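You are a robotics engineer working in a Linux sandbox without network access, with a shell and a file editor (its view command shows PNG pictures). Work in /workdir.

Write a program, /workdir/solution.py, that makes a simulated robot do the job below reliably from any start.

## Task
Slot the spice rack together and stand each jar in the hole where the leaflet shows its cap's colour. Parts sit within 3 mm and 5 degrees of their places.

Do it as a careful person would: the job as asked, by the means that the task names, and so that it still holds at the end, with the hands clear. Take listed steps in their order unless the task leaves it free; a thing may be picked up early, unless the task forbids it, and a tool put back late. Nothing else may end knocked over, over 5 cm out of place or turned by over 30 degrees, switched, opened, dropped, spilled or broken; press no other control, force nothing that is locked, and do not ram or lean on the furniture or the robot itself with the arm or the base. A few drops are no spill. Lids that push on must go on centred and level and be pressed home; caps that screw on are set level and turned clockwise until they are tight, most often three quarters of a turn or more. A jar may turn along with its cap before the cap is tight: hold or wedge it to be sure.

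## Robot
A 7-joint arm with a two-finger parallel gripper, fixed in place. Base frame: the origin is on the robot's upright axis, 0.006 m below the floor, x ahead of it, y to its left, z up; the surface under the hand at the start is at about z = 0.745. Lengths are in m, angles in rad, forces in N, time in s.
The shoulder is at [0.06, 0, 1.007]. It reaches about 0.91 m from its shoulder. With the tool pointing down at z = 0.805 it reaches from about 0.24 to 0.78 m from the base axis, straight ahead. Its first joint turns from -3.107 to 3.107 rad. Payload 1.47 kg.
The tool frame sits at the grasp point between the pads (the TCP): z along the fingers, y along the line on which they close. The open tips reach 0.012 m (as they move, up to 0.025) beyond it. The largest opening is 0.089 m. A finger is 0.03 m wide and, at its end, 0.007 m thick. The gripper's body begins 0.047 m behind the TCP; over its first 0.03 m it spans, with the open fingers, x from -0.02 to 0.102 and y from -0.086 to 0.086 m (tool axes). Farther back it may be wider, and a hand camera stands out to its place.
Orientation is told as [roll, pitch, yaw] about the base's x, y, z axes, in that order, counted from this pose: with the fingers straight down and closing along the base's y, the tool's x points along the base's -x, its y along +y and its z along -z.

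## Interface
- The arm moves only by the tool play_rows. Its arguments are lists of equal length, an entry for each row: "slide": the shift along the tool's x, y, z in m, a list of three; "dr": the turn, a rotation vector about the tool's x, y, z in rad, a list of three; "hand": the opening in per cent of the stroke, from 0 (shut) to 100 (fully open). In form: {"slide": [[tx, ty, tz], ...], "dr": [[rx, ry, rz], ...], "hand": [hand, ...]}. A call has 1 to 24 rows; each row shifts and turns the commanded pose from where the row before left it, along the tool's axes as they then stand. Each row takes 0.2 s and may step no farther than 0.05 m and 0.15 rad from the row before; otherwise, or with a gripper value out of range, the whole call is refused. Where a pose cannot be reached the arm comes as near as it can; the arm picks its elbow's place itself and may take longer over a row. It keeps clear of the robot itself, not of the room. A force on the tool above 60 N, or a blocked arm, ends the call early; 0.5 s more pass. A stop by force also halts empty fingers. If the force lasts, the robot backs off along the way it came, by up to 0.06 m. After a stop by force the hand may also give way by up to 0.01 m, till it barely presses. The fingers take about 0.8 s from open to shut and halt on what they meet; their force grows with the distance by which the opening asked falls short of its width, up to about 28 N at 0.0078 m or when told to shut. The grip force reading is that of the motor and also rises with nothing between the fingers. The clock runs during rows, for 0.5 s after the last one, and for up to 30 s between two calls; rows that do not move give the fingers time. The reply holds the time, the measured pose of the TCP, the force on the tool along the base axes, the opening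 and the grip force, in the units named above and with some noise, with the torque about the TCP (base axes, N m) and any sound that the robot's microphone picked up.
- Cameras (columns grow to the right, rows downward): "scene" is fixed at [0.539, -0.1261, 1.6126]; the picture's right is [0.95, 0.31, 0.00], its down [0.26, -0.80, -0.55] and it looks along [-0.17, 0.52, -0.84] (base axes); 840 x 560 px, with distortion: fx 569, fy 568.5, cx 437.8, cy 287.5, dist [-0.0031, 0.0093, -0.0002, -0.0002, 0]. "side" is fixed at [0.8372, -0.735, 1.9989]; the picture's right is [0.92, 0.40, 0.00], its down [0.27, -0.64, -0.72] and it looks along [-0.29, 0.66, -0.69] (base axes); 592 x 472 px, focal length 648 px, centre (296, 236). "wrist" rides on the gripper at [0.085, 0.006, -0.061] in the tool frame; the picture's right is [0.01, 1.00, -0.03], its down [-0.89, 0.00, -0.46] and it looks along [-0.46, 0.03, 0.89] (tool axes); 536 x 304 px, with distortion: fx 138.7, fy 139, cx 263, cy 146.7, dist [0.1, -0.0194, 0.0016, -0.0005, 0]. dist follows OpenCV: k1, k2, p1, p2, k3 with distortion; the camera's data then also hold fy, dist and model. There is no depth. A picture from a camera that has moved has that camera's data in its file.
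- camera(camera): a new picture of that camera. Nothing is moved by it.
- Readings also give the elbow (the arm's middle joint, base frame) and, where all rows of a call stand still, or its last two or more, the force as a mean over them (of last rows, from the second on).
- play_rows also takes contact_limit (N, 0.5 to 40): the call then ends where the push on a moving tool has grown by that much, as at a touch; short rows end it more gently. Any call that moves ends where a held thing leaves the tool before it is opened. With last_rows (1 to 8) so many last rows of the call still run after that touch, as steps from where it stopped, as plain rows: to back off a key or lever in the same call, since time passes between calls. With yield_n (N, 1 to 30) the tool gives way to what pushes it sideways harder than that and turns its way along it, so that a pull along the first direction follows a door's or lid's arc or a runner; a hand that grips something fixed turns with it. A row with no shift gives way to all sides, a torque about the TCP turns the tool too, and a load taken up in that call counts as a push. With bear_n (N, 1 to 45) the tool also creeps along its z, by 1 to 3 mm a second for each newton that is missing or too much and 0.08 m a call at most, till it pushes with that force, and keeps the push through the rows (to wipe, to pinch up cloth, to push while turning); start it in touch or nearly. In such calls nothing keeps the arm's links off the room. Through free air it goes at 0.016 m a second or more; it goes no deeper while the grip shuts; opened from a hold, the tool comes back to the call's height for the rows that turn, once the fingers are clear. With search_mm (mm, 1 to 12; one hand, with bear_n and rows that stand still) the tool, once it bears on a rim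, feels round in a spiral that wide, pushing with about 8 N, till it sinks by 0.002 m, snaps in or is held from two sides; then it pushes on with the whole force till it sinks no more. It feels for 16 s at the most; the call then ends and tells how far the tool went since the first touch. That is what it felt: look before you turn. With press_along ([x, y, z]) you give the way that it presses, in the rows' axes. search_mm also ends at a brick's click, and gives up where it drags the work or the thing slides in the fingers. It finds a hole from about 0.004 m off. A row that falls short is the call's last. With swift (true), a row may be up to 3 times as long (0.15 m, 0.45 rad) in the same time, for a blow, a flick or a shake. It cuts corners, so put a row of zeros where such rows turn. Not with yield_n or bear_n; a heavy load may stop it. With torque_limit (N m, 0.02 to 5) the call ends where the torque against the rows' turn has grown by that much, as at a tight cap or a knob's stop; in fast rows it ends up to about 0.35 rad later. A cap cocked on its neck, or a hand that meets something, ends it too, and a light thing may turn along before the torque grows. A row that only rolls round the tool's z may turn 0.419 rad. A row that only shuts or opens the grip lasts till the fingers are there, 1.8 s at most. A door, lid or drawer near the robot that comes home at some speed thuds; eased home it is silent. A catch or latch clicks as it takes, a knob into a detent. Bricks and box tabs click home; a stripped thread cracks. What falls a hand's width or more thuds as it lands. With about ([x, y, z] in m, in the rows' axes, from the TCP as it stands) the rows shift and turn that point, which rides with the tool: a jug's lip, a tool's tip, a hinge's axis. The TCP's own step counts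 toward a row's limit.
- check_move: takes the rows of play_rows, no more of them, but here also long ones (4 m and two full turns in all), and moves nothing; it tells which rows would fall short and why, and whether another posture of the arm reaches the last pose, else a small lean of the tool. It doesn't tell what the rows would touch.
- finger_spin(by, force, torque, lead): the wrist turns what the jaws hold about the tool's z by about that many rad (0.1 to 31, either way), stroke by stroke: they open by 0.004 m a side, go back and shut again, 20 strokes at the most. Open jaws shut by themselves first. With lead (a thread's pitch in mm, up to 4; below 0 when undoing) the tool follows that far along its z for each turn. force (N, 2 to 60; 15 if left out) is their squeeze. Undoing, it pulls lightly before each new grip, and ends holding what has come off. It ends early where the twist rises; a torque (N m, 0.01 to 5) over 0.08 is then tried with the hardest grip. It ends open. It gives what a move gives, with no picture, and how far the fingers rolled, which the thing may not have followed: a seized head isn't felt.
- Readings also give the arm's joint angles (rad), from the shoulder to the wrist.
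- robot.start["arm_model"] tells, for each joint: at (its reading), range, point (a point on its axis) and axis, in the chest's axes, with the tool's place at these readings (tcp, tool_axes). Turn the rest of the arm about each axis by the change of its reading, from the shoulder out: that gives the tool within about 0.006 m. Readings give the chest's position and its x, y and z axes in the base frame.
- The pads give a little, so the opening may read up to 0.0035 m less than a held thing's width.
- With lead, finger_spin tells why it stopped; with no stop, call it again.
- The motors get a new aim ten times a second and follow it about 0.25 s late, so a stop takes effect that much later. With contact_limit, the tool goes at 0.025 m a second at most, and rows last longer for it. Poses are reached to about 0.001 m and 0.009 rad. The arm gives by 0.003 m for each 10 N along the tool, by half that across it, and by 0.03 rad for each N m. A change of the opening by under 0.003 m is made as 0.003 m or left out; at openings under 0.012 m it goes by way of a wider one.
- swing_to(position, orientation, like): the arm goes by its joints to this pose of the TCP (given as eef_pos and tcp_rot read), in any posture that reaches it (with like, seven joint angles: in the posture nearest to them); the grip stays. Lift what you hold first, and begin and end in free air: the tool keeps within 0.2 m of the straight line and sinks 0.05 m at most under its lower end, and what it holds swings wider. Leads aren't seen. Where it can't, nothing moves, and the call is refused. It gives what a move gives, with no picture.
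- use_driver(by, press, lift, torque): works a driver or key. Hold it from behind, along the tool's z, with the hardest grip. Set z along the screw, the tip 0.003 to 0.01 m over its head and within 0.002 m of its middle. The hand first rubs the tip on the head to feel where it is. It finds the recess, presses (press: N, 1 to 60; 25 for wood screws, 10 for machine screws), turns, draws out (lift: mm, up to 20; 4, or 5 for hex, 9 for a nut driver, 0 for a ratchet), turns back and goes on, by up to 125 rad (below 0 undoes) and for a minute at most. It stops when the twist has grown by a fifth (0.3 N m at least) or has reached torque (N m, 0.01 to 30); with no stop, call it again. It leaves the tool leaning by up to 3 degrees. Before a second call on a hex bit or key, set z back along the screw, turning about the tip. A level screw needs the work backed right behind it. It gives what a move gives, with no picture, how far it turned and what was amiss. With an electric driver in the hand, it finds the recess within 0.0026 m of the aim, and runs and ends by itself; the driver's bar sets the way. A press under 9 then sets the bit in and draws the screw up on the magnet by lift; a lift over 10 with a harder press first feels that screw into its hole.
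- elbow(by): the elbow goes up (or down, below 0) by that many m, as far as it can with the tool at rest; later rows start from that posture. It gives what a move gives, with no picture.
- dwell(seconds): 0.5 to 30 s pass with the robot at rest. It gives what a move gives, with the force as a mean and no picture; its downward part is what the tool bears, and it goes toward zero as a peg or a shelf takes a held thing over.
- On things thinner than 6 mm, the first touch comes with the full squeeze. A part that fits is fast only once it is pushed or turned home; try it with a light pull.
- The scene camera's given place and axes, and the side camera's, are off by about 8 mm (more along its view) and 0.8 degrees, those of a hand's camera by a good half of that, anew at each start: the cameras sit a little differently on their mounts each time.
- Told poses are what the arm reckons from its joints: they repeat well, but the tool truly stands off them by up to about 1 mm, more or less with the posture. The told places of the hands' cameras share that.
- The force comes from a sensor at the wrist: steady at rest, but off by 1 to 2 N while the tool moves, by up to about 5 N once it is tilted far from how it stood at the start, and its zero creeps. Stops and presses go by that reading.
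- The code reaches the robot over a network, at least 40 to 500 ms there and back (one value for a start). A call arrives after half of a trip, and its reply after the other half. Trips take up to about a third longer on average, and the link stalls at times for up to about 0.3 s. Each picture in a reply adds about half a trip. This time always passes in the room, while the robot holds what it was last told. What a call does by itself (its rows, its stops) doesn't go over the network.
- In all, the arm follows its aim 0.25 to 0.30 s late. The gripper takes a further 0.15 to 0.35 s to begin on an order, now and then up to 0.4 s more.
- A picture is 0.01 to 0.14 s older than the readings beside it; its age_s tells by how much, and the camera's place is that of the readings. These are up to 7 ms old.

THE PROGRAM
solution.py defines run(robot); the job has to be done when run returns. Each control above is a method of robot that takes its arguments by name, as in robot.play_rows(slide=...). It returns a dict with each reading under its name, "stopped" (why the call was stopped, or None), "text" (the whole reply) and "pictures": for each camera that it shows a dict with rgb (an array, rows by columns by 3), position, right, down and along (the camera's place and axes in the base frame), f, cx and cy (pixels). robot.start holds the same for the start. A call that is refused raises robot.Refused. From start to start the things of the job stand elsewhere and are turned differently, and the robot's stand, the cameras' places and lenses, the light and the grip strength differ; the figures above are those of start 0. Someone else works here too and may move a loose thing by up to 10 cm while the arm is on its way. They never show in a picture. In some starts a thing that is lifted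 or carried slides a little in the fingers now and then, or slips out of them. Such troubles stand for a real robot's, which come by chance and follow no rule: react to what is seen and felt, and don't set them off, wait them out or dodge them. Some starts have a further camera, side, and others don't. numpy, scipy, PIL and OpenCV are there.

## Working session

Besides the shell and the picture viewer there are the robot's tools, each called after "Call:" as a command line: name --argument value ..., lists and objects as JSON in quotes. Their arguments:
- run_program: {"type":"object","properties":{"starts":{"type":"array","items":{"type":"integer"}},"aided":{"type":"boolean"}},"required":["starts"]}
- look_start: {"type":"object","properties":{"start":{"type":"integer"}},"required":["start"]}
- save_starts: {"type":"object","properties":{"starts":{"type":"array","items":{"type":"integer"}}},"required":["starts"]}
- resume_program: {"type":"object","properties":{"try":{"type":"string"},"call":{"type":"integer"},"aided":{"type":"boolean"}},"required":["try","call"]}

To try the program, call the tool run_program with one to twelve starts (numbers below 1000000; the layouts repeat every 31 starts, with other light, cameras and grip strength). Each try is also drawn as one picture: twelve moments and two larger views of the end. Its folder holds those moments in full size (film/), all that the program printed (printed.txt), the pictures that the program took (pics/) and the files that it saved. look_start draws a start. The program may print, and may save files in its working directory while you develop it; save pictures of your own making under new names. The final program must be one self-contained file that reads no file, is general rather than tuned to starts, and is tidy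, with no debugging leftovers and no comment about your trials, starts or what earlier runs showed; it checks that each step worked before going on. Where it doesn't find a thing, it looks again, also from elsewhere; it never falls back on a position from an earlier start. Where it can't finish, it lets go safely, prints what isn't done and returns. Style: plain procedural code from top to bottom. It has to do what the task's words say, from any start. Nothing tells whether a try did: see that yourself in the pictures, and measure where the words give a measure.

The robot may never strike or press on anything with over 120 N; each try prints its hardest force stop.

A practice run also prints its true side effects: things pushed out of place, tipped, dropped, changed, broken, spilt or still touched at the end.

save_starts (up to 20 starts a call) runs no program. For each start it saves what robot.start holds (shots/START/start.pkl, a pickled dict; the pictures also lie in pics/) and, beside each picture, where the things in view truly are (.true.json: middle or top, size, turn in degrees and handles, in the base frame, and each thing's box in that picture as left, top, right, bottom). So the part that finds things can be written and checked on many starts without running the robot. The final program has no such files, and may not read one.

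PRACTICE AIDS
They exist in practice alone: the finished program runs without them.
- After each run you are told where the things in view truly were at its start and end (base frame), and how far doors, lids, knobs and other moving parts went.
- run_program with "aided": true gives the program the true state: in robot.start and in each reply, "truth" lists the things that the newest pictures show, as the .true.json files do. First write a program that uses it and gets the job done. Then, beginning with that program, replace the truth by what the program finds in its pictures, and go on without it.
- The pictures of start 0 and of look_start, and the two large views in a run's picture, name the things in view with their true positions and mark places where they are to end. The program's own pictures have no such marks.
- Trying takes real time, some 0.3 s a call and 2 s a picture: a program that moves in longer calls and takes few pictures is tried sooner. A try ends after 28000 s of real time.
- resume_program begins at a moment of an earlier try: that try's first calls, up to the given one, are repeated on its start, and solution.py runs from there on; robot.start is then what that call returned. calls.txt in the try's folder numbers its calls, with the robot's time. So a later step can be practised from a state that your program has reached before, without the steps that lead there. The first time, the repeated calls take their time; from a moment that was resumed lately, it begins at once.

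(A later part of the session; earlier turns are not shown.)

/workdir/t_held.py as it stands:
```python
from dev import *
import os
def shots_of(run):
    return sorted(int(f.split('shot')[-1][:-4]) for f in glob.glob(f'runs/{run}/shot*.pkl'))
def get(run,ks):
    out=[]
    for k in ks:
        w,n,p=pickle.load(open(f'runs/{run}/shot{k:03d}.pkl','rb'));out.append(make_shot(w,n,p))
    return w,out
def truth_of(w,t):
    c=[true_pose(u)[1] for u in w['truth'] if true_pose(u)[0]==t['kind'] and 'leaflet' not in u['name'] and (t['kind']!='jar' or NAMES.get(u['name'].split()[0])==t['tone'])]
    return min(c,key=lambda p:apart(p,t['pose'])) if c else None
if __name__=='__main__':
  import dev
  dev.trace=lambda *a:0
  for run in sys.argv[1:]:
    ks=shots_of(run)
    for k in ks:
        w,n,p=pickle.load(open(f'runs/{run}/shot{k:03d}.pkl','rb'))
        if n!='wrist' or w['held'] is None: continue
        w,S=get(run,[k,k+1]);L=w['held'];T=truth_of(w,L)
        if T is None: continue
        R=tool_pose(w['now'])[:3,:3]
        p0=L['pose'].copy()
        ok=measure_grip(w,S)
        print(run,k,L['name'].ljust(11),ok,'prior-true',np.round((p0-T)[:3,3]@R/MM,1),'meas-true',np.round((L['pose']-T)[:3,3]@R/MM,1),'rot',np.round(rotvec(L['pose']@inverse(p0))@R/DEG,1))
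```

```bash
cd /workdir && cat src/e_task.py; cat harness.py; cat build.sh; cat ed.py
```

```text
# ---------------------------------------------------------------- choosing a grasp

AMPLE = 0.005
RELEASE = 0.005

# The ways to pinch each thing, the best first: its attitude before the hand, its width between the jaws, the place
# in its own frame, and the fingers' pitch. The last of each are for a thing that has fallen over.
BY_THE_EDGES = [(FLAT, 54, (x, 0, z), pitch) for z, pitch in [(2, 0), (2, 15), (7.7, 0)] for x in (26, 0, -26, 45, -45)]
GRASPS = {
    "side": [(turn(yaw * UP) @ ON_EDGE, BOARD, place, pitch)
             for place, pitches in [((27, 20, 0), (0, 20, -20, 35)), ((-25, -18, 0), (0, 15))]
             for pitch in pitches for yaw in (0, np.pi)]
    + [(turn(way * np.pi / 2 * UP) @ ON_EDGE, 40, (ROW_Y, 26, -way * z), pitch)
       for z, pitch in [(14.1, 60), (15.7, 45), (-15.7, -45)] for way in (1, -1)],
    "riser": [(ON_EDGE, BOARD, (x, 12, 0), pitch) for pitch in (0, 20, -20) for x in (26, 0, -26)],
    "shelf": BY_THE_EDGES,
    "holder": BY_THE_EDGES,
    "jar": [(FLAT, 2 * CAP_RADIUS, (x, 0, z), pitch) for x, z, pitch in [
        (0, 18, 0), (0, 36, 0), (0, 39, 0), (0, 31, 20), (0, 31, -20), (0, 31, 35), (0, 31, 45), (4, 15, -45),
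        (4, 15, -30), (-2, 15, 65), (0, 31, 55), (0, 0, -90), (0, 0, 90), (2, 0, -65), (-2, 0, 115)]],
}


def twins(kind):
    """The turns after which a thing looks the same."""
    if kind == "jar":
        return [frame(axes=turn(angle * DEG * UP)) for angle in range(0, 360, 10)]
    half_turns = [] if kind == "side" else np.eye(3) * np.pi
    return [np.eye(4)] + [frame(axes=turn(vector)) for vector in half_turns]


def grasp_styles(w, kind):
    """Ways to hold a thing, the best first: its pose in the tool frame, and its width between the jaws."""
    styles = []
    for attitude, width, place, pitch in GRASPS[kind]:
        pinch = frame((tip_reach(width * w["mm"]) - 0.01) * UP, facing(0, pitch * DEG).T @ attitude)
        styles.append((pinch @ frame(-w["mm"] * np.array(place)), width * w["mm"]))
    return styles


def height_range(w, kind, pose):
    heights = outward(pose, surface_points(w, kind))[:, 2]
    return heights.min(), heights.max()


def best_hold(w, thing, poses, style, slack):
    """Of the tool poses that hold a thing in one style at one of some poses, a roomy one: (room, tool pose)."""
    grip, width = style
    things, hand = obstacles(w, thing), np.vstack([hand_points(width), hand_points(min(width + slack, WIDEST))])
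    best = (-1.0, None)
    for pose in poses:
        floor = min(height_range(w, thing["kind"], pose)[0], w["table"] + TRAY * w["mm"])
        for tool in sorted(pose @ twins(thing["kind"]) @ inverse(grip), key=lambda tool: -tool[:2, 0] @ tool[:2, 3]):
            cost = 0.0002 * wrap(bearing(tool[:, 0]) - bearing(tool[:, 3])) ** 2 + 0.01 * abs(tool[2, 1])
            if tool[2, 2] > 0 or abs(tool[2, 1]) > 0.4 or best[0] > 0.012 - cost:
                continue
            if all(at_ease(at) and links_clear(w, things, at) for at in (tool, shifted(tool, 0.1 * UP))):
                points = outward(tool, hand)
                gap = min(room(w, things, points), room(w, things, points + 0.02 * UP),
                          3 * (points[:, 2].min() - floor), 0.012)
                best = max(best, (gap - cost, tool), key=lambda hold: hold[0])
        if best[0] > AMPLE:
            break
    return best


def ways_to_leave(w, thing, goals, least_room):
    """The styles of grasp that can leave a thing at one of some poses: (rank, style, room, tool pose)."""
    ways = [(rank, style, *best_hold(w, thing, goals, style, RELEASE))
            for rank, style in enumerate(grasp_styles(w, thing["kind"]))]
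    return [way for way in ways if way[2] > least_room]


def choose_grasp(w, thing, pose, ways):
    """How best to take a thing from a pose so as to leave it in one of some ways; None if it cannot be done."""
    best, best_worth = None, -1.0
    for rank, style, gap_there, leave in ways:
        for slack in (0.02, 0.008):
            cost = 0.0004 * rank + 0.002 * thing["tried"].count(rank) - 0.02 * slack
            if min(1.5 * gap_there, AMPLE) - cost > best_worth:
                gap, take = best_hold(w, thing, [pose], style, slack)
                worth = min(gap, 1.5 * gap_there, AMPLE) - cost
                if gap > 0 and worth > best_worth:
                    best = dict(thing=thing, rank=rank, grip=style[0], width=style[1], slack=slack, take=take, leave=leave)
                    best_worth = worth
                    trace("note", best, gap=gap, there=gap_there)
    return best


def resting_poses(w, thing, attitude):
    """Poses of one attitude in which a thing can be left for a while: on the foot, or where a flat board lay."""
    spots, things = w["beds"], obstacles(w, thing)
    if thing["kind"] in ("side", "riser"):
        spots = [home_pose(w, frame([x, -15, FOOT_HEIGHT / 2])) for x in (0, -50, 50)]
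        things = [other for other in things if other is not w["foot"]]
    height = -height_range(w, thing["kind"], frame(axes=attitude))[0]
    yaws = [0] if attitude is FLAT else np.arange(0, 2 * np.pi, np.pi / 6)
    poses = [spot @ frame(height * UP, turn(yaw * UP) @ attitude) for spot in spots for yaw in yaws]
    return [pose for pose in poses if room(w, things, outward(pose, surface_points(w, thing["kind"]))) > 0.015]


def plan_move(w, thing, goal):
    """How to bring a thing to a goal, or else to a stop where it can be gripped anew; None if there is no way."""
    ways = ways_to_leave(w, thing, [goal], -0.001)
    plan = choose_grasp(w, thing, thing["pose"], ways)
    if plan:
        return dict(plan, direct=True)
    for attitude, _ in RESTS[thing["kind"]][:2]:
        stops = [pose for pose in resting_poses(w, thing, attitude) if choose_grasp(w, thing, pose, ways)]
        ways = ways_to_leave(w, thing, stops, 0.003)
        plan = choose_grasp(w, thing, thing["pose"], ways)
        if plan:
            return dict(plan, direct=False)
    return None


# ---------------------------------------------------------------- taking and placing

PECKS = [0.36 * MM * np.sqrt(k) * np.array([np.cos(2.4 * k), np.sin(2.4 * k), 0]) for k in range(18)]


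def nearest_twin(kind, pose, like):
    """The pose, turned without changing its looks so as to lie as nearly like another as it can."""
    if kind == "jar":
        axes = pose[:3, :3].T @ like[:3, :3]
        return pose @ frame(axes=turn(np.arctan2(axes[1, 0] - axes[0, 1], axes[0, 0] + axes[1, 1]) * UP))
    return max((pose @ twin for twin in twins(kind)), key=lambda twin: np.sum(twin[:3, :3] * like[:3, :3]))


def pick_up(w, plan):
    """Grip a thing and lift it clear, making sure from above and from between the fingers that it is still there."""
    thing, width = plan["thing"], plan["width"]
    kind, name, w["spot"] = thing["kind"], thing["name"], thing["pose"][:3, 3]
    tips = outward(plan["take"], hand_points(width))[:, 2].min()
    w["opening"] = thing["opening"] = min(width + plan["slack"], WIDEST)
    hover = max(height_range(w, kind, thing["pose"])[1] + 0.025, over_jars(w)) - tips
    travel(w, shifted(plan["take"], hover * UP))
    shots = look(w)
    if not refit(w, shots, [thing], LEVEL):
        raise RuntimeError(f"the {name} is not where it was")
    for other in loose(w):
        if other["pose"] is not None and apart(other["pose"], thing["pose"]) < 0.25 and is_gone(w, shots, other):
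            raise RuntimeError(f"the {other['name']} is not where it was")
    thing["pose"] = thing["taken from"] = nearest_twin(kind, thing["pose"], plan["take"] @ plan["grip"])
    tool = thing["pose"] @ inverse(plan["grip"])
    above = shifted(tool, (hover - 0.01) * UP)
    if not play(w, straight(w["aim"], above, 0.005) + straight(above, tool, 0.005), contact_limit=3):
        on_ledge = tips < w["table"] + (TRAY + BATTEN) * w["mm"]
        if apart(w["aim"], tool) > (0.008 if on_ledge else 0.002):
            raise RuntimeError(f"the fingers met something on their way to the {name}")
        rise(w, 0.001)
    if is_gone(w, look(w), thing):
        raise RuntimeError(f"the {name} is not between the fingers")
    set_jaws(w, 0)
    trace("gripped", w["now"]["gripper_width"], round(width, 4), w["now"]["ft_force"], w["now"]["moment"])
    if abs(w["now"]["gripper_width"] - width) > 0.0035:
        set_jaws(w, max(width, w["now"]["gripper_width"]) + plan["slack"])
        raise RuntimeError(f"the fingers did not close on the {name}")
    w["held"], w["grip"] = thing, inverse(tool_pose(w["now"])) @ thing["pose"]
    w["grip"][1, 3] = plan["grip"][1, 3]
    rise(w, 0.04)


def measure_grip(w, shots):
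    """See how the load lies in the fingers, where it may have slid or swung."""
    tool, load = tool_pose(w["now"]), w["held"]
    guesses = [turned(shifted(load["pose"], -sag * MM * UP), swing * DEG * tool[:3, 1], outward(tool, 0.014 * UP))
               for swing in (0, -6, 6, -13, 13, -21, 21) for sag in range(0, 40, 8)]
    give = 1 if load["kind"] == "jar" else 4
    refit(w, shots, [load], leeway([give, 0.3, 4], [0.3, give, 0.2], tool[:3, :3]), guesses[1:])
    w["grip"] = inverse(tool) @ load["pose"]


def carry_to(w, pose):
    """Bring the load to a pose in free air and see how it lies in the fingers. Gives the pictures taken there.

    The hand's camera sees only the edge of a board that is held by its faces, so that is shown to the fixed camera.
    """
    edge_on = abs(w["grip"][1, 2]) > 0.9
    if edge_on:
        azimuth, radius, _, _, *lean = to_polar(pose @ inverse(w["grip"]))
        place = azimuth, min(radius, 0.45), w["table"] + 0.23
        across = bearing(w["eye"] - from_polar(*place, 0)[:3, 3]) + np.pi / 2
        travel(w, from_polar(*place, wrap(2 * (across - azimuth)) / 2, *lean))
        measure_grip(w, look(w))
    travel(w, pose @ inverse(w["grip"]))
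    shots = look(w)
    if not edge_on:
        measure_grip(w, shots)
    return shots


def let_go(w):
    """Open the jaws a little and draw the hand up and away."""
    load, w["held"] = w["held"], None
    set_jaws(w, w["now"]["gripper_width"] + RELEASE)
    tips = outward(w["aim"], hand_points(w["opening"]))[:, 2].min()
    rise(w, max(height_range(w, load["kind"], load["pose"])[1] + 0.03 - tips, 0.07))


def put_down_here(w):
    """Lower the load until it bears on something, and let go."""
    drop = height_range(w, w["held"]["kind"], w["held"]["pose"])[0] - w["table"] + 0.005
    creep(w, shifted(w["aim"], -drop * UP), 2)
    let_go(w)


def set_down(w, goal):
    """Leave the load at a pose on a level place."""
    carry_to(w, shifted(goal, 0.04 * UP))
    goal = nearest_twin(w["held"]["kind"], goal, w["held"]["pose"])
    creep(w, shifted(goal, 0.02 * UP) @ inverse(w["grip"]), 2)
    put_down_here(w)


def home_pose(w, home):
    return w["foot"]["pose"] @ frame(home[:3, 3] * w["mm"], home[:3, :3])


def with_ends_shifted(pose, ends, shifts):
    """A pose after two of its points have been shifted, the first as far as their fixed distance allows."""
    before, after = unit(ends[1] - ends[0]), unit(ends[1] + shifts[1] - ends[0] - shifts[0])
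    return shifted(turned(pose, np.cross(before, after), ends[1]), shifts[1])


def feel_in(w, goal, ends, offsets, heights, weights):
    """Lower the load's two ends from one pair of heights over their goal to another, with a light touch.

    Where it is stopped, it lifts and tries a little aside, each end by its weight.
    Gives the ends' sideways offsets with which it went in, or None.
    """
    for peck in PECKS:
        tried = offsets + np.outer(weights, peck)
        above, below = [with_ends_shifted(goal, ends, tried + np.outer(pair, UP)) @ inverse(w["grip"])
                        for pair in heights]
        creep(w, above, 4)
        went_in = creep(w, below, 1.5)
        trace("peck", went_in, np.round((outward(w["held"]["pose"] @ inverse(goal), ends) - ends) @ w["foot"]["pose"][:3, :3] / MM, 1).tolist(), w["now"]["ft_force"], w["now"]["moment"])
        if went_in:
            return tried
    return None


def side_offset(w, point):
    """How far the rack's side nearest to a point stands or leans off its place there."""
    side = min((part for part in rack(w) if part["kind"] == "side"),
               key=lambda part: np.linalg.norm(part["pose"][:3, 3] - point))
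    way = w["foot"]["pose"][:3, 0]
    return way * (way @ (outward(side["pose"] @ inverse(home_pose(w, side["home"])), point) - point))


def slot_in(w, goal, depths):
    """Slot the held board home, one end after the other at each depth where it can catch."""
    kind = w["held"]["kind"]
    on_sides = kind in ("shelf", "holder")
    way = goal[:3, 0] * np.copysign(1, goal[:3, 0] @ w["aim"][:3, 0])
    ends = goal[:3, 3] + np.outer([1, -1], way) * (SIDE_X if on_sides else SHAPES[kind]["half"][0]) * w["mm"]
    ends[:, 2] = height_range(w, kind, goal)[0]
    leans = np.array([side_offset(w, end + depths[0] * UP) if on_sides else np.zeros(3) for end in ends])
    offsets = leans[[0, 0]]
    for depth in depths:
        offsets = feel_in(w, goal, ends, offsets, depth + np.array([[3, 12], [-5, 4]]) * MM, [1, 1])
        if offsets is None:
            return False
        if depth == depths[0]:
            offsets[1] += leans[1] - leans[0]
        offsets = feel_in(w, goal, ends, offsets, depth + np.array([[-5, 3], [-8, -5]]) * MM, [0, 1])
        if offsets is None:
            return False
        offsets -= np.outer(offsets @ way, way) * on_sides
    return press_home(w, with_ends_shifted(goal, ends, offsets))


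def stand_in(w, goal, depths):
    """Stand the held jar in its hole."""
    ends = goal[:3, 3] + np.outer([1, -1], goal[:3, 0])
    offsets = feel_in(w, goal, ends, np.zeros((2, 3)), depths[0] + np.array([[4, 4], [-8, -8]]) * MM, [2, 2])
    return offsets is not None and press_home(w, shifted(goal, offsets[0]))


def press_home(w, goal):
    """Lower the load until it bears; gives whether that is at its goal."""
    for push in (3, 6):
        creep(w, shifted(goal, -0.005 * UP) @ inverse(w["grip"]), push)
        trace("down", np.round((w["held"]["pose"] - goal)[:3, 3] / MM, 1), w["now"]["ft_force"], w["now"]["moment"])
        if w["held"]["pose"][2, 3] < goal[2, 3] + (0.007 if w["held"]["kind"] == "jar" else 0.004):
            return True
    return False


def put_in(w, home, depths, like):
    """Bring the load over its place in the rack, see exactly how both lie, lower it in and let go."""
    load = w["held"]
    for gap in (0.03, 0.05, 0.04):
        goal = nearest_twin(load["kind"], home_pose(w, home), like)
        shots = carry_to(w, shifted(goal, (depths[0] + gap) * UP))
        if follow_rack(w, shots) and apart(goal, home_pose(w, home)) < 0.01:
            goal = nearest_twin(load["kind"], home_pose(w, home), load["pose"])
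            if (stand_in if load["kind"] == "jar" else slot_in)(w, goal, depths):
                let_go(w)
                return
    raise RuntimeError(f"the {load['name']} does not go in")


def in_place(w, thing, home):
    """Whether a thing, as last seen, sits at a place in the rack."""
    goal = nearest_twin(thing["kind"], home_pose(w, home), thing["pose"])
    trace("sits", thing["name"], np.round((thing["pose"] - goal)[:3, 3] @ w["foot"]["pose"][:3, :3] / MM, 1), np.round(rotvec(thing["pose"] @ inverse(goal)) @ w["foot"]["pose"][:3, :3] / DEG, 1)) if apart(thing["pose"], goal) < 0.03 else 0
    shift, swing = (8, 8) if thing["kind"] == "jar" else (3, 4)  # a jar that near can only be in its hole
    return apart(thing["pose"], goal) < shift * MM and np.linalg.norm(rotvec(thing["pose"] @ inverse(goal))) < swing * DEG


def sits_well(w, shots, thing, home):
    """Whether the pictures show a thing at a place in the rack."""
    return refit(w, shots, [thing], leeway([1, 1, 2], [1, 1, 1]), reaches=(4, 2, 1.5, 1)) and in_place(w, thing, home)


def look_at_rack(w):
    shots = [look_at(w, outward(w["foot"]["pose"], [x, 0, 0.04]), 0, 0.1, 0.21)[0] for x in (-0.1, 0.1)]
    return shots + look(w, ["scene"])


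def check_placed(w, thing, home):
    """Make sure that a thing that has just been let go sits at its place, and count it to the rack."""
    shots = look(w) if thing["kind"] == "jar" else look_at_rack(w)
    if not (follow_rack(w, shots) and sits_well(w, shots, thing, home)):
        for heading in (-1.4, 1.4):
            shots += look_at(w, thing["pose"][:3, 3], heading, 0, 0.2)
        if not (follow_rack(w, shots) and sits_well(w, shots, thing, home)):
            raise RuntimeError(f"the {thing['name']} does not sit well")
    thing["home"] = home
    for part in rack(w)[1:] if thing["kind"] != "jar" else []:
        guess, part["pose"] = part["pose"], home_pose(w, part["home"])
        if part["kind"] == "side":
            refit(w, shots, [part], leeway([2, 0.2, 0.1], [0.05, 2, 0.2], w["foot"]["pose"][:3, :3]), [guess])


def free_hands(w):
    """Leave whatever is held on a free place, and bring the hand up clear of things."""
    load = w["held"]
    if load is not None:
        poses = [pose for attitude, _ in RESTS[load["kind"]] for pose in resting_poses(w, load, attitude)]
        gap, tool = best_hold(w, load, poses, (w["grip"], w["now"]["gripper_width"]), RELEASE)
        set_down(w, tool @ w["grip"] if gap > 0 else load["taken from"])
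    rise(w, max(w["table"] + 0.2 - w["aim"][2, 3], 0.005))


# ---------------------------------------------------------------- the job

def steps(w):
    """The leaflet's steps that are still open: what goes where on the foot, and how far above that it can catch."""
    floor = FOOT_HEIGHT / 2 - SLOT_DEPTH
    across = turn(np.pi / 2 * UP) @ ON_EDGE
    far = np.copysign(SIDE_X, w["foot"]["pose"][:3, 0] @ (w["middle"] - SHOULDER))
    todo = [("side", frame([x, 0, floor + SIDE_HEIGHT / 2], across), [SLOT_DEPTH]) for x in (far, -far)]
    todo += [("riser", frame([0, RISER_Y, floor + RISER_HEIGHT / 2], ON_EDGE), [SLOT_DEPTH]),
             ("shelf", frame([0, ROW_Y, floor + SHELF_SHOULDER + BOARD / 2]),
              [SIDE_HEIGHT - SHELF_SHOULDER, BACK_SHOULDER - SHELF_SHOULDER]),
             ("holder", frame([0, -ROW_Y, floor + FRONT_SHOULDER + BOARD / 2]), [TAB]),
             ("holder", frame([0, ROW_Y, floor + BACK_SHOULDER + BOARD / 2]), [TAB])]
    for colour, (x, y) in zip(w["order"], HOLES):
        bottom = floor + SHELF_SHOULDER + BOARD if y > 0 else FOOT_HEIGHT / 2
        rim = floor + (BACK_SHOULDER if y > 0 else FRONT_SHOULDER) + BOARD
        todo.append((f"{colour} jar", frame([x, y, bottom + JAR_HEIGHT / 2]), [rim - bottom]))
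    taken = [thing["home"] for thing in w["things"] if thing["home"] is not None]
    return [step for step in todo if all(apart(step[1], home) > 1 for home in taken)]


def attempt(w, name, home, depths):
    """Make one move with a thing of that name towards a place in the rack. Gives whether it now sits there."""
    things = [thing for thing in loose(w) if thing["name"] == name and thing["pose"] is not None]
    if not things:
        raise RuntimeError(f"the {name} is not to be seen")
    for thing in things:
        if in_place(w, thing, home):
            thing["home"] = home
            return True
    plans = [plan_move(w, thing, home_pose(w, home)) for thing in things]
    plan = max(filter(None, plans), key=lambda plan: (plan["direct"], to_polar(plan["take"])[1]), default=None)
    trace("plan", name, plan)
    if plan is None:
        raise RuntimeError(f"there is no way to take hold of the {name}")
    thing = plan["thing"]
    thing["tried"].append(plan["rank"])
    pick_up(w, plan)
    if plan["direct"]:
        put_in(w, home, np.array(depths) * w["mm"], plan["leave"] @ plan["grip"])
        check_placed(w, thing, home)
    else:
        set_down(w, plan["leave"] @ plan["grip"])
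    return plan["direct"]


def persist(action, w, *details):
    """Try an action up to three times. Gives whether it went through."""
    for _ in range(3):
        try:
            action(w, *details)
            return True
        except (RuntimeError, w["robot"].Refused) as setback:
            print(f"Trying again: {setback}.")
            trace("SETBACK", action.__name__, setback)
    return False


def do_step(w, name, home, depths):
    """Bring one thing to its place in the rack, looking round and trying again after any setback."""
    for _ in range(7):
        try:
            if attempt(w, name, home, depths):
                return True
        except (RuntimeError, w["robot"].Refused) as setback:
            print(f"Looking again: {setback}.")
            trace("SETBACK", setback)
            if not persist(free_hands, w):
                return False
            persist(look_round, w)
    return False


def inspect(w):
    """Look the rack over; a jar that is not seen at its place counts as loose again."""
    shots = look_at_rack(w)
    for heading in (-1.4, 1.4):
        shots += look_at(w, outward(w["foot"]["pose"], 0.04 * UP), heading, 0, 0.24)
    if not follow_rack(w, shots):
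        raise RuntimeError("the rack is not where it was")
    for jar in racked_jars(w):
        if not sits_well(w, shots, jar, jar["home"]) and jar["shown"] > 40:
            print(f"The {jar['name']} does not seem to sit well.")
            jar["home"] = None


def new_world(robot):
    boards = [("foot", "dark wood"), ("side", "light wood"), ("side", "light wood"), ("riser", "light wood"),
              ("holder", "light wood"), ("holder", "light wood"), ("shelf", "dark wood")]
    things = [dict(kind=kind, name=kind, tone=tone, pose=None, home=None, tried=[]) for kind, tone in boards]
    things += [dict(kind="jar", name=f"{tone} jar", tone=tone, pose=None, home=None, tried=[]) for tone in CAPS]
    things[0]["home"] = np.eye(4)
    tool = tool_pose(robot.start)
    return dict(robot=robot, now=robot.start, aim=tool, opening=WIDEST, held=None, grip=None, mm=MM, table=0.745,
                sight=robot.start["pictures"]["wrist"]["along"] @ tool[:3, :3], middle=tool[:3, 3],
                eye=np.array(robot.start["pictures"]["scene"]["position"]), spot=tool[:3, 3],
                mount={name: np.eye(4) for name in CAMERAS}, things=things, foot=things[0],
                leaflet=dict(kind="leaflet", pose=None), cabinet=frame(9 * UP), order=None, beds=[])


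def run(robot):
    w = new_world(robot)
    if not persist(survey, w):
        print("Not done: the rack and the jars, as the table could not be made out.")
        return
    for _ in range(2):
        for name, home, depths in steps(w):
            if abs(w["now"]["joint angles"][2]) > 0.9 or w["now"]["joint angles"][5] < 0:
                persist(stand_back, w)
            if not do_step(w, name, home, depths) and (w["held"] is not None or "jar" not in name):
                break
        persist(inspect, w)
        if w["held"] is not None or not steps(w):
            break
    if not persist(free_hands, w) and w["held"] is not None:
        persist(put_down_here, w)
    persist(stand_back, w)
    left = [name for name, _, _ in steps(w)]
    print(f"Not done: {', '.join(left)}." if left else "The rack is built and each jar stands in its hole.")


# ---- development harness
import pickle as _pk, os as _os, time as _tm
np.set_printoptions(suppress=True, linewidth=200, precision=3)
_D = dict(calls=0, shots=0, step=0, t0=_tm.time(), log=None, last=[], w=None)
def trace(*a, **k):
    if a[0] == 'note': a[1].update(k); return
    if a[0] == 'match' and a[1] == 'foot': return
    if a[0] == 'plan' and a[2]:
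        p = a[2]; a = a[:2] + ('%s rank %d gap %.1f there %.1f slack %s take %s leave %s' % ('direct' if p['direct'] else 'STOP', p['rank'], p['gap'] / MM, p['there'] / MM, p['slack'], np.round(to_polar(p['take'])[:6], 2), np.round(to_polar(p['leave'])[:6], 2)),)
    if _D['log'] is None: _D['log'] = open('trace.txt', 'w')
    print('[%d]' % _D['calls'], *a, file=_D['log'], flush=True)
class _Rb:
    def __init__(s, r): s.r = r; s.start = r.start; s.Refused = r.Refused
    def __getattr__(s, n):
        def f(**k):
            try: r = getattr(s.r, n)(**k)
            except s.Refused as e: trace('REFUSED', n, e); raise
            _D['calls'] += 1
            if r.get('truth'): _D['truth'] = r['truth']
            for line in r['text'].split('\n'):
                if 'sound' in line or 'heard' in line or 'thud' in line: trace('SOUND', line[:150])
            if r.get('stopped') and 'as much as was asked' not in r['stopped']: trace('STOPPED', r['stopped'][:200])
            if np.linalg.norm(r.get('ft_force', 0)) > 8: trace('FORCE', r['ft_force'])
            return r
        return f
def _slim(w):
    d = {k: v for k, v in w.items() if k != 'robot'}
    d['now'] = {k: v for k, v in w['now'].items() if k != 'pictures'}
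    return d
_make_shot = make_shot
def make_shot(w, name, picture):
    _pk.dump((dict(_slim(w), truth=_D.get('truth')), name, picture), open('shot%03d.pkl' % _D['calls'], 'wb'))
    return _make_shot(w, name, picture)
_do_step = do_step
def do_step(w, *a):
    _D['step'] += 1
    _pk.dump((_slim(w), _D['calls']), open('step%02d.pkl' % _D['step'], 'wb'))
    if _D['step'] > LAST: raise SystemError('last step')
    trace('STEP', _D['step'], a[0], 'real %.0f cpu %.0f sim %.0f' % (_tm.time() - _D['t0'], _tm.process_time(), w['now']['time']), w['now']['joint angles'])
    return _do_step(w, *a)
_pick_up = pick_up
_rng = np.random.default_rng()
def pick_up(w, plan):
    _pick_up(w, plan)
    t = w['held']
    if 'dropped' not in t:
        t['dropped'] = _rng.random() < FAULTS.get(t['name'], FAULTS.get(t['kind'], 0))
        if t['dropped']:
            h, a = _rng.uniform(0.001, 0.05), _rng.normal(0, FAULTS.get('tilt', 4), 2)
            trace('INJECT drop', t['name'], round(h + 0.04, 3), a)
            rise(w, h); play(w, straight(w['aim'], turned(w['aim'], np.r_[a * DEG, 0], w['aim'][:3, 3])))
            w['held'] = t['pose'] = None
            set_jaws(w, t['opening'])
            raise RuntimeError('injected drop')
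_attempt = attempt
def attempt(w, name, home, depths):
    for t in loose(w):
        if t['name'] == name and 'shoved' not in t and t['pose'] is not None:
            t['shoved'] = True
            for group, p in [([t], FAULTS.get('shove', 0)), (rack(w) + racked_jars(w), FAULTS.get('shove rack', 0))]:
                if _rng.random() < p:
                    for _ in range(50):
                        d = turn(_rng.uniform(0, 6.3) * UP)[0] * _rng.uniform(0.015, 0.1); a = _rng.normal(0, 8) * DEG
                        M = shifted(turned(np.eye(4), a * UP, group[0]['pose'][:3, 3]), d)
                        if room(w, [o for o in obstacles(w) if all(o is not g for g in group)], outward(M @ group[0]['pose'], surface_points(w, group[0]['kind']))) > 0.005:
                            trace('INJECT shove', group[0]['name'], d, round(a / DEG))
                            for g in group: g['pose'] = M @ g['pose']
                            break
    for t in loose(w):
        if t['name'] == name and 'laid' not in t and t['pose'] is not None and name.split()[0] in FAULTS.get('lay', ''):
            P = [frame(np.r_[t['pose'][:2, 3] + _rng.normal(0, 0.015, 2), w['table'] + 0.027], turn(_rng.uniform(0, 6.3) * UP) @ ON_EDGE) for _ in range(12)]
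            P = [p for p in P if room(w, obstacles(w, t), outward(p, surface_points(w, 'jar'))) > 0.005][:3]
            plan = choose_grasp(w, t, t['pose'], ways_to_leave(w, t, P, 0.001))
            if plan:
                _pick_up(w, plan); set_down(w, plan['leave'] @ plan['grip']); t['pose'] = None
            t['laid'] = True
            trace('INJECT lay', name, bool(plan))
            if plan: raise RuntimeError('laid')
    return _attempt(w, name, home, depths)
_run = run
def run(robot):
    global new_world, survey
    rb = _Rb(robot)
    if RESUME:
        w, _D['calls'] = _pk.load(open('/workdir/runs/%s/step%02d.pkl' % RESUME, 'rb'))[:2]
        w['robot'] = rb; _D['step'] = RESUME[1] - 1
        new_world = lambda r: w
        survey = lambda w: None
    try: _run(rb)
    except Exception as e:
        import traceback
        trace('CRASH', traceback.format_exc()); print('CRASH', repr(e))
    trace('END', 'real %.0f cpu %.0f' % (_tm.time() - _D['t0'], _tm.process_time()))
#!/bin/bash
# build.sh final | build.sh dev [LAST] [TRY STEP]
cd /workdir
if [ "$1" = final ]; then cat src/*.py | grep -v '^ *trace(' > solution.py
else
cat src/*.py harness.py > solution.py
echo "LAST = ${2:-99}" >> solution.py; echo "FAULTS = ${FAULTS:-dict()}" >> solution.py
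if [ -n "$3" ]; then echo "RESUME = ('$3', $4)" >> solution.py
python3 -c "import pickle;print('resume at call',pickle.load(open('runs/$3/step%02d.pkl'%$4,'rb'))[1])"
else echo "RESUME = None" >> solution.py; fi
fi
python3 -c "import solution"; rm -rf __pycache__
import re
F={k:'/workdir/src/'+v for k,v in dict(a='a_shapes.py',b='b_vision.py',c='c_search.py',d='d_motion.py',e='e_task.py').items()};F['h']='/workdir/harness.py'
def sub(f,a,b):
    f=F[f];s=open(f).read(); assert s.count(a)==1,(f,a,s.count(a)); open(f,'w').write(s.replace(a,b))
def func(f,name,new):
    f=F[f];s=open(f).read()
    i=s.index('\ndef %s('%name)+1; m=re.search(r'\n\n\n(?=\S)|\Z',s[i:]); j=i+m.start()
    if not new.strip(): open(f,'w').write(s[:i]+s[j+3:] if m.group() else s[:i-2]); return
    open(f,'w').write(s[:i]+new.strip('\n')+(s[j:] if m.group() else '\n'))
```

```bash
cd /workdir && tail -12 src/c_search.py; sed -n 1,60p src/d_motion.py; cat summ.py; ls runs | tail -30; ./build.sh dev; wc -l solution.py
```

```text
    w["leaflet"]["pose"] = plan["pose"] @ frame(PLAN_TO_MIDDLE * paper["mm"])
    colours = []
    for spots in [circle(*dot, 4) for dot in DOTS] + [oblong(0, 0, 142, 60)]:
        points = outward(plan["pose"], np.c_[spots, np.ones(len(spots))] * paper["mm"])
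        seen = np.vstack([colours_at(w, shot, points[in_sight(paper, shot, plan, points)]) for shot in shots])
        if len(seen) < 2 * len(spots):
            return None
        colours.append(np.median(seen, axis=0))
    dots = 1.5 * np.array(colours[:-1]) / colours[-1]  # against the paper; print is duller than the caps
    misfits = np.array([tone_misfit([dots], tone)[0] for tone in CAPS.values()]).T
    holes, caps = linear_sum_assignment(misfits)
    return [list(CAPS)[cap] for cap in caps] if misfits[holes, caps].max() < 9 else None


# ---------------------------------------------------------------- moving the arm

AIM_SLACK = np.array([0.6 * MM] * 3 + [0.3 * DEG] * 3)

# A wall cabinet hangs over the back of the table: its underside above the table, and how far its front lies behind
# the rack's foot at the least, and behind the leaflet.
CABINET_HEIGHT = 0.55
CABINET_BEHIND = {"foot": 0.1, "leaflet": -0.14}


def facing(heading, pitch=0.0):
    """Tool axes with the fingers down and the camera's side to a heading; the pitch leans the fingers that way."""
    return turn(heading * UP) @ FACE_DOWN @ turn([0, pitch, 0])


def to_polar(pose):
    """A tool pose as azimuth, radius and height about the shoulder, heading against that azimuth, and lean."""
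    axes, out = pose[:3, :3] @ FACE_DOWN, pose[:3, 3] - SHOULDER
    heading = np.arctan2(axes[1, 0] - axes[0, 1], axes[0, 0] + axes[1, 1])
    return np.r_[bearing(out), np.hypot(out[0], out[1]), pose[2, 3], wrap(heading - bearing(out)),
                 rotvec(turn(-heading * UP) @ axes)]


def from_polar(azimuth, radius, height, heading, *lean):
    place = np.r_[SHOULDER[:2] + radius * np.array([np.cos(azimuth), np.sin(azimuth)]), height]
    return frame(place, turn((azimuth + heading) * UP) @ turn(lean or (0, 0, 0)) @ FACE_DOWN)


def arc(start, end):
    """Poses from one to another round the shoulder, which keeps the wrist within its range."""
    a, b = to_polar(start), to_polar(end)
    way = b - a
    length = np.linalg.norm([way[0] * max(a[1], b[1]), way[1], way[2]])
    angle = abs(way[0] + way[3]) + np.linalg.norm(way[4:])
    return [from_polar(*polar) for polar in np.linspace(a, b, 2 + int(max(length / 0.034, angle / 0.135)))[1:]]


def straight(start, end, stride=0.03):
    """Poses from one to another along a straight line."""
    swing, shift = rotvec(end @ inverse(start)), end[:3, 3] - start[:3, 3]
    shares = np.linspace(0, 1, 2 + int(max(np.linalg.norm(shift), 0.25 * np.linalg.norm(swing)) / stride))[1:]
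    return [frame(start[:3, 3] + share * shift, turn(share * swing) @ start[:3, :3]) for share in shares]


def note_reply(w, reply, aim):
    """Keep the readings and the commanded pose, and notice a load that is gone."""
    w["now"], tool = reply, tool_pose(reply)
    ahead = np.clip(np.r_[aim[:3, 3] - tool[:3, 3], rotvec(aim @ inverse(tool))], -AIM_SLACK, AIM_SLACK)
    w["aim"] = frame(tool[:3, 3] + ahead[:3], turn(ahead[3:]) @ tool[:3, :3])
    load = w["held"]
    if load is not None:
        load["pose"], w["spot"] = tool @ w["grip"], tool[:3, 3]
        if reply["gripper_width"] < 1.5 * MM or "left the tool" in (reply["stopped"] or ""):
            load["pose"], w["held"], w["opening"] = None, None, load["opening"]
            raise RuntimeError(f"the {load['name']} has slipped out of the fingers")


def play(w, poses, **options):
"""summ.py RUNPREFIX : compact summary of traces, and the end state against the truth of the last shots"""
import re
from t_held import *
for d in sorted(glob.glob('runs/%s*'%sys.argv[1]),key=lambda d:int(d.split('start')[1])):
    if not os.path.exists(d+'/trace.txt'): print(d,'no trace');continue
    L=open(d+'/trace.txt').read().split('\n');pk=[];ev=[]
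    for l in L:
        if 'STEP' in l: pk.append(0)
        if 'peck False' in l: pk[-1]+=1
        if re.search('INJECT|SETBACK|STOPPED|FORCE|REFUSED|CRASH|SOUND|Error',l) or ('survey' in l and '] []' not in l): ev.append('   s%d '%len(pk)+l[:130])
    run=d.split('/')[1];ks=shots_of(run);T={};w=None
    for k in ks[-5:]:
        w=pickle.load(open(f'{d}/shot{k:03d}.pkl','rb'))[0]
        if w['truth'] and (not T or len(w['truth'])>=len(T)): T=w['truth']
    res=''
    if T and w['order']:
        w=dict(w,mm=T[0]['size'][0]/270,foot=dict(pose=true_pose(T[0])[1]),things=[]);E=[]
        for name,home,_ in steps(w):
            c=[true_pose(u)[1] for u in T if (KIND.get(u['name']) or NAMES.get(u['name'].split()[0],'')+' jar')==name]
            if c: E.append((min(apart(p,home_pose(w,home)) for p in c)/MM,name))
        res='scale %.2f worst %.1f %s of %d'%(w['mm']/MM,*max(E),len(E))+' tilt %d'%max(u['tilt'] for u in T if 'leaflet' not in u['name'])
    print(run,res,'pecks',pk,[l for l in L if 'END' in l])
    ev=[e for i,e in enumerate(ev) if e.split('] ')[-1] not in [x.split('] ')[-1] for x in ev[max(0,i-6):i]][:-1] and 'laid' not in e and 'injected' not in e]
    for e in ev[:int(sys.argv[2]) if sys.argv[2:] else 12]: print(e)
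009_start13
009_start2
009_start3
009_start6
010_start0
012_start3
012_start6
013_start0
013_start1
013_start10
013_start11
013_start14
013_start15
013_start4
013_start5
013_start7
013_start8
013_start9
014_start0
014_start15
014_start7
015_start15
016_start15
017_start32
017_start35
018_start34
018_start35
019_start33
019_start36
019_start39
1787 solution.py
```

```bash
cd /workdir && python3 summ.py 013 0 && python3 summ.py 019_start33 0 && awk '/STEP 3/,/STEP 4/' runs/019_start33/trace.txt | cut -c1-190 | head -90
```

```text
013_start0 scale 0.92 worst 452.2 orange jar of 15 tilt 0 pecks [0, 0, 0, 324, 232] ['[1964] END real 3917 cpu 366']
013_start1 scale 0.95 worst 2.6 brown jar of 15 tilt 0 pecks [2, 1, 2, 0, 2, 0, 0, 0, 0, 0, 0, 0, 0, 0, 0, 0] ['[387] END real 1056 cpu 108']
013_start4 scale 0.97 worst 2.0 pink jar of 15 tilt 0 pecks [0, 0, 0, 0, 1, 0, 0, 0, 0, 0, 0, 0, 0, 0, 0, 0] ['[424] END real 1258 cpu 126']
013_start5 scale 0.95 worst 3.4 teal jar of 15 tilt 0 pecks [0, 0, 1, 0, 0, 0, 0, 0, 0, 0, 0, 0, 0, 0, 4, 0] ['[412] END real 1131 cpu 144']
013_start7 scale 0.96 worst 2.2 black jar of 15 tilt 0 pecks [0, 1, 0, 3, 1, 0, 0, 0, 0, 0, 0, 0, 0, 0, 0, 0, 0] ['[626] END real 1714 cpu 277']
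013_start8 scale 1.04 worst 1.9 teal jar of 15 tilt 0 pecks [0, 1, 0, 0, 4, 0, 0, 0, 0, 0, 0, 0, 0, 0, 55, 1] ['[540] END real 1471 cpu 124']
013_start9 scale 0.98 worst 1.8 orange jar of 15 tilt 0 pecks [0, 2, 0, 1, 0, 1, 0, 0, 0, 0, 0, 0, 1, 0, 0, 0] ['[379] END real 1219 cpu 188']
013_start10 scale 1.01 worst 1.8 purple jar of 15 tilt 0 pecks [0, 0, 0, 0, 0, 4, 0, 0, 0, 0, 0, 0, 1, 1, 1, 1] ['[432] END real 1309 cpu 206']
013_start11 scale 1.00 worst 1.8 purple jar of 15 tilt 0 pecks [2, 0, 1, 0, 1, 0, 0, 0, 0, 0, 0, 0, 0, 0, 0, 0] ['[406] END real 1132 cpu 123']
013_start14 scale 0.97 worst 2.0 purple jar of 15 tilt 0 pecks [0, 0, 0, 0, 0, 3, 0, 0, 0, 0, 0, 0, 0, 0, 0, 0] ['[394] END real 1128 cpu 119']
013_start15 scale 1.08 worst 343.7 green jar of 15 tilt 0 pecks [0, 0, 1, 0, 1, 0, 0, 0, 0] ['[247] END real 822 cpu 88']
019_start33 scale 1.01 worst 3.3 teal jar of 15 tilt 0 pecks [0, 0, 46, 0, 7, 6, 0, 0, 0, 0, 0, 0, 0, 0, 0, 0] ['[817] END real 1858 cpu 195']
[139] STEP 3 riser real 360 cpu 54 sim 332 [0.625, 0.119, -0.354, 2.079, 0.056, 0.852, -0.026]
[139] plan riser direct rank 1 gap 12.0 there 11.7 slack 0.02 take [ 0.04  0.39  0.8  -0.11  0.    0.  ] leave [ 0.44  0.54  0.79  1.11 -0.   -0.  ]
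[142] refit riser 2.13 [253] [ 0.7  0.  -0.2] [-0.  0.  0.]
[146] gripped 0.0059 0.006 [0.4, 0.4, 0.6] [-0.05, 0.28, 0.0]
[147] INJECT drop riser 0.078 [-0.48   1.914]
[150] SETBACK injected drop
[160] elbow [1.012, -0.284, -0.67, 2.267, -0.197, 1.112, -1.084]
[161]   now [0.414, -0.222, -0.119, 2.271, -0.031, 1.094, -1.222]
[162] refit foot 1.65 [1631, 550, 201] [-0.6  0.2 -0. ] [ 0.  0. -0.]
[162] refit holder 1.9 [1067] [-0.  -0.1  0.3] [ 0.  -0.   0.1]
[162] refit holder 1.77 [2010] [-0.1 -0.4  0.3] [-0.  0.  0.]
[162] refit shelf 2.04 [438] [ 0.5  2.2 -0.2] [-0.  -0.  -0.1]
[162] refit red jar 1.98 [264] [ 0.7 -0.8 -0.7] [-0.   0.   0.1]
[162] refit orange jar 2.11 [159] [-0.3  0.3  0.7] [-0.  0. -0.]
[162] refit yellow jar 2.14 [240] [-0.3 -0.1  0.5] [-0.  0.  0.]
[162] refit green jar 2.0 [199] [0.  0.1 0.2] [ 0. -0.  0.]
[162] refit teal jar 2.13 [216] [-0.  -0.2  0.3] [-0.  0. -0.]
[162] refit blue jar 2.23 [287] [-0.2  0.1  0.2] [0. 0. 0.]
[162] refit purple jar 2.13 [265] [0.1 0.  0.1] [-0.  0.  0.]
[162] refit pink jar 2.19 [196] [-0.1 -0.1  0.8] [-0.  0.  0.]
[162] refit brown jar 2.01 [189] [ 0.  -1.  -1.2] [-0.  0.  0.]
[162] refit black jar 2.03 [186] [ 1.2 -0.8 -0.3] [-0.  -0.   0.1]
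[162] match riser 3 1 [0.95 0.76 0.74 0.  ]
[162] plan riser direct rank 2 gap 12.0 there 11.7 slack 0.02 take [ 0.04  0.37  0.8  -0.12 -0.    0.  ] leave [ 0.39  0.53  0.79  1.15 -0.   -0.  ]
[165] refit riser 2.13 [236] [ 0.6  0.  -0.5] [-0. -0.  0.]
[169] gripped 0.0059 0.006 [0.4, 0.1, -0.4] [-0.02, -0.07, 0.01]
[173] refit riser 2.11 [263] [0.8 0.3 0.3] [ 0.5 -0.1 -0.3]
[177] refit foot 1.67 [524, 144, 68] [ 0.3  0.3 -0. ] [ 0. -0. -0.]
[179] peck False [[0.2, 0.9, 11.2], [0.0, 0.1, 18.9]] [0.1, 0.4, -0.4] [-0.01, 0.02, 0.01]
[181] peck False [[0.1, 0.0, 10.2], [-0.1, -0.8, 18.6]] [0.0, -0.3, -0.4] [-0.04, 0.06, 0.04]
[183] peck False [[1.6, 0.5, 10.8], [1.4, -0.4, 19.2]] [0.4, 0.2, -0.8] [-0.05, 0.03, -0.01]
[185] peck False [[-0.3, 1.5, 10.2], [-0.4, 0.7, 18.6]] [0.0, 0.3, -0.3] [0.01, 0.02, 0.02]
[187] peck False [[0.1, -0.1, 9.7], [-0.1, -0.9, 17.6]] [0.0, 0.2, -0.4] [-0.02, 0.03, 0.03]
[189] peck False [[-0.2, 1.4, 10.1], [-0.4, 0.6, 17.8]] [0.1, 0.5, -0.3] [-0.02, 0.03, 0.01]
[191] peck False [[-1.2, 0.1, 9.8], [-1.4, -0.9, 17.7]] [0.1, 0.5, -0.6] [-0.02, 0.02, 0.01]
[193] peck False [[1.1, -0.1, 9.3], [1.0, -0.9, 17.4]] [0.0, 0.5, -0.8] [-0.09, -0.01, -0.01]
[195] peck False [[-0.3, 1.6, 9.6], [-0.4, 0.8, 17.5]] [0.1, 0.2, -0.2] [0.02, 0.01, 0.0]
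[197] peck False [[0.0, -0.4, 9.7], [-0.1, -1.2, 17.8]] [0.1, 0.5, -0.5] [-0.09, -0.01, 0.0]
[199] peck False [[0.5, 1.3, 9.5], [0.4, 0.5, 17.0]] [0.0, 0.7, -0.3] [-0.02, -0.02, 0.0]
[201] peck False [[-1.9, 0.8, 9.6], [-2.1, -0.2, 17.7]] [0.2, 0.5, -0.5] [-0.09, 0.01, 0.0]
[203] peck False [[0.3, 0.1, 8.2], [0.2, -1.2, 16.3]] [0.2, 0.1, -0.3] [-0.09, 0.0, -0.01]
[205] peck True [[0.2, 2.0, 9.0], [0.1, 1.2, 16.9]] [-0.1, 0.5, -0.4] [-0.05, -0.02, 0.0]
[207] peck False [[-0.3, 2.0, 8.3], [-0.3, 1.2, 14.3]] [0.0, 0.2, 0.5] [0.0, 0.03, 0.01]
[209] peck False [[-1.5, 2.4, 8.4], [-1.6, 1.6, 13.9]] [0.4, 0.0, 0.2] [-0.02, 0.04, -0.02]
[211] peck False [[-0.3, 1.9, 7.7], [-0.4, 2.2, 14.8]] [0.4, 0.7, -0.6] [-0.13, 0.04, 0.0]
[213] peck False [[-0.3, 1.2, 7.4], [-0.4, 1.5, 15.8]] [-0.1, 0.3, -0.2] [-0.03, 0.0, 0.02]
[215] peck False [[-1.3, 1.9, 7.7], [-1.4, 1.6, 14.3]] [0.4, 0.3, -0.3] [-0.05, 0.04, -0.01]
[217] peck False [[0.2, 2.0, 7.9], [0.1, 2.1, 14.3]] [-0.5, 0.1, 1.2] [-0.13, 0.06, -0.01]
[219] peck False [[-1.7, 1.6, 8.8], [-1.8, 1.9, 14.5]] [0.4, 0.6, -0.5] [-0.11, 0.05, -0.01]
[221] peck False [[0.7, 1.2, 7.4], [0.6, 0.6, 14.9]] [-0.1, 0.4, -0.6] [-0.02, -0.03, 0.0]
[223] peck False [[-1.9, 2.1, 7.4], [-2.0, 2.8, 14.5]] [0.1, 0.4, -0.4] [-0.05, 0.02, 0.02]
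[225] peck False [[-0.2, 2.2, 7.2], [-0.3, 1.0, 14.0]] [-0.1, 0.3, 0.1] [-0.06, 0.02, 0.0]
[227] peck False [[0.9, 1.8, 7.9], [0.8, 2.6, 13.9]] [0.2, 0.3, -0.2] [-0.04, 0.02, 0.0]
[229] peck False [[-2.1, 1.2, 7.2], [-2.2, 2.0, 13.6]] [-0.3, 0.3, 0.9] [-0.16, 0.04, -0.03]
[231] peck False [[0.2, 2.2, 7.0], [0.0, 0.9, 15.1]] [0.0, 0.3, -0.4] [-0.03, 0.01, 0.01]
[233] peck False [[-0.2, 3.1, 8.2], [-0.3, 3.8, 13.2]] [0.1, 0.3, 0.2] [0.03, -0.01, -0.01]
[235] peck False [[-2.1, 1.7, 6.7], [-2.2, 0.0, 13.1]] [0.3, 0.2, 0.2] [-0.07, 0.05, 0.0]
[237] peck False [[1.2, 3.7, 6.8], [1.1, 1.6, 13.4]] [0.3, 0.4, -0.1] [-0.07, 0.03, -0.01]
[239] peck False [[-1.9, 2.0, 6.7], [-2.0, 1.9, 13.1]] [0.1, 0.1, 0.1] [-0.05, 0.03, 0.0]
[241] peck False [[0.4, 2.6, 6.9], [0.1, 0.1, 16.0]] [-0.1, 0.0, -0.9] [-0.04, -0.02, 0.0]
[245] refit riser 2.17 [260] [ 0.1  2.3 -0.2] [ 0.1 -0.   1.5]
[249] refit foot 1.75 [528, 157, 73] [-2.3  0.3 -0. ] [0.  0.  0.1]
[251] peck False [[-0.0, -0.5, 10.1], [-0.2, 0.2, 18.8]] [-0.3, -0.6, -0.7] [-0.11, 0.02, 0.04]
[253] peck False [[-1.3, -0.2, 10.9], [-1.5, 0.1, 19.1]] [0.1, 0.4, -0.9] [-0.1, 0.0, 0.0]
[255] peck False [[-0.0, 0.2, 9.8], [-0.2, 0.4, 18.0]] [0.1, 0.5, -0.8] [-0.1, 0.0, 0.0]
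[257] peck False [[-0.9, 0.4, 10.6], [-1.0, 0.7, 18.8]] [0.0, 0.3, -0.8] [-0.07, -0.01, 0.0]
[259] peck False [[-0.4, -0.5, 10.2], [-0.6, -0.3, 18.4]] [-0.1, 0.3, -0.8] [-0.08, -0.02, 0.0]
[261] peck False [[-0.3, -0.1, 9.1], [-0.4, 0.8, 16.8]] [-0.3, 0.2, -0.4] [-0.04, 0.08, 0.09]
[263] peck False [[-2.1, -0.7, 10.0], [-2.3, -0.5, 17.7]] [0.3, 0.5, -0.4] [-0.11, 0.04, 0.0]
[265] peck False [[-0.1, -0.1, 9.0], [-0.2, 0.1, 16.7]] [0.1, -0.2, -0.1] [-0.02, 0.04, 0.02]
[267] peck False [[-1.0, 1.3, 9.6], [-1.1, 1.6, 17.3]] [-0.2, 0.1, -1.1] [-0.04, -0.04, 0.0]
[269] peck False [[-0.8, -1.1, 9.1], [-0.9, -0.8, 17.1]] [0.2, 0.2, -1.0] [-0.06, 0.01, 0.0]
[271] peck False [[-0.1, 0.7, 8.9], [-0.2, 1.2, 16.6]] [0.0, 0.1, -0.5] [0.03, 0.03, 0.04]
[273] peck False [[-1.6, 0.6, 8.6], [-1.8, 0.8, 16.6]] [0.2, 0.0, -0.8] [-0.03, 0.01, 0.01]
[275] peck False [[-0.2, -1.2, 7.3], [-0.3, -1.0, 15.3]] [0.2, -0.2, -0.8] [-0.09, 0.03, 0.01]
[277] peck False [[-0.1, 1.8, 8.8], [-0.3, 2.1, 16.8]] [0.1, 0.0, -0.9] [-0.04, 0.01, 0.01]
[279] peck False [[-1.7, -0.6, 8.3], [-1.8, -0.4, 16.3]] [0.2, 0.1, -0.8] [-0.05, 0.02, 0.01]
[281] peck True [[1.3, -0.6, 8.1], [1.1, -0.3, 15.8]] [0.2, 0.0, -1.0] [-0.03, 0.01, 0.01]
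[283] peck True [[0.6, 0.2, 4.0], [0.6, 0.4, 7.1]] [-0.2, 0.1, -0.8] [-0.03, 0.05, 0.0]
[284] down [0.3 0.2 2. ] [0.4, 0.4, -0.5] [-0.06, 0.03, 0.01]
[291] refit foot 1.91 [566, 300, 302] [-0.3  0.3 -0. ] [0. 0. 0.]
[291] refit riser 2.17 [361] [ 0.4 -2.4 -0. ] [-0.5 -0.   0.1]
[291] sits riser [ 1.1 -0.1 -0.4] [ 0.4 -0.   0. ]
[291] refit side 2.22 [301] [-0.   0.   0.8] [ 0.5 -0.  -0. ]
[291] refit side 2.23 [302] [ 0.1  0.  -0.1] [ 0.3  0.  -0. ]
[291] STEP 4 shelf real 671 cpu 58 sim 591 [0.216, 0.119, 0.072, 2.068, -0.016, 0.853, 0.021]
```

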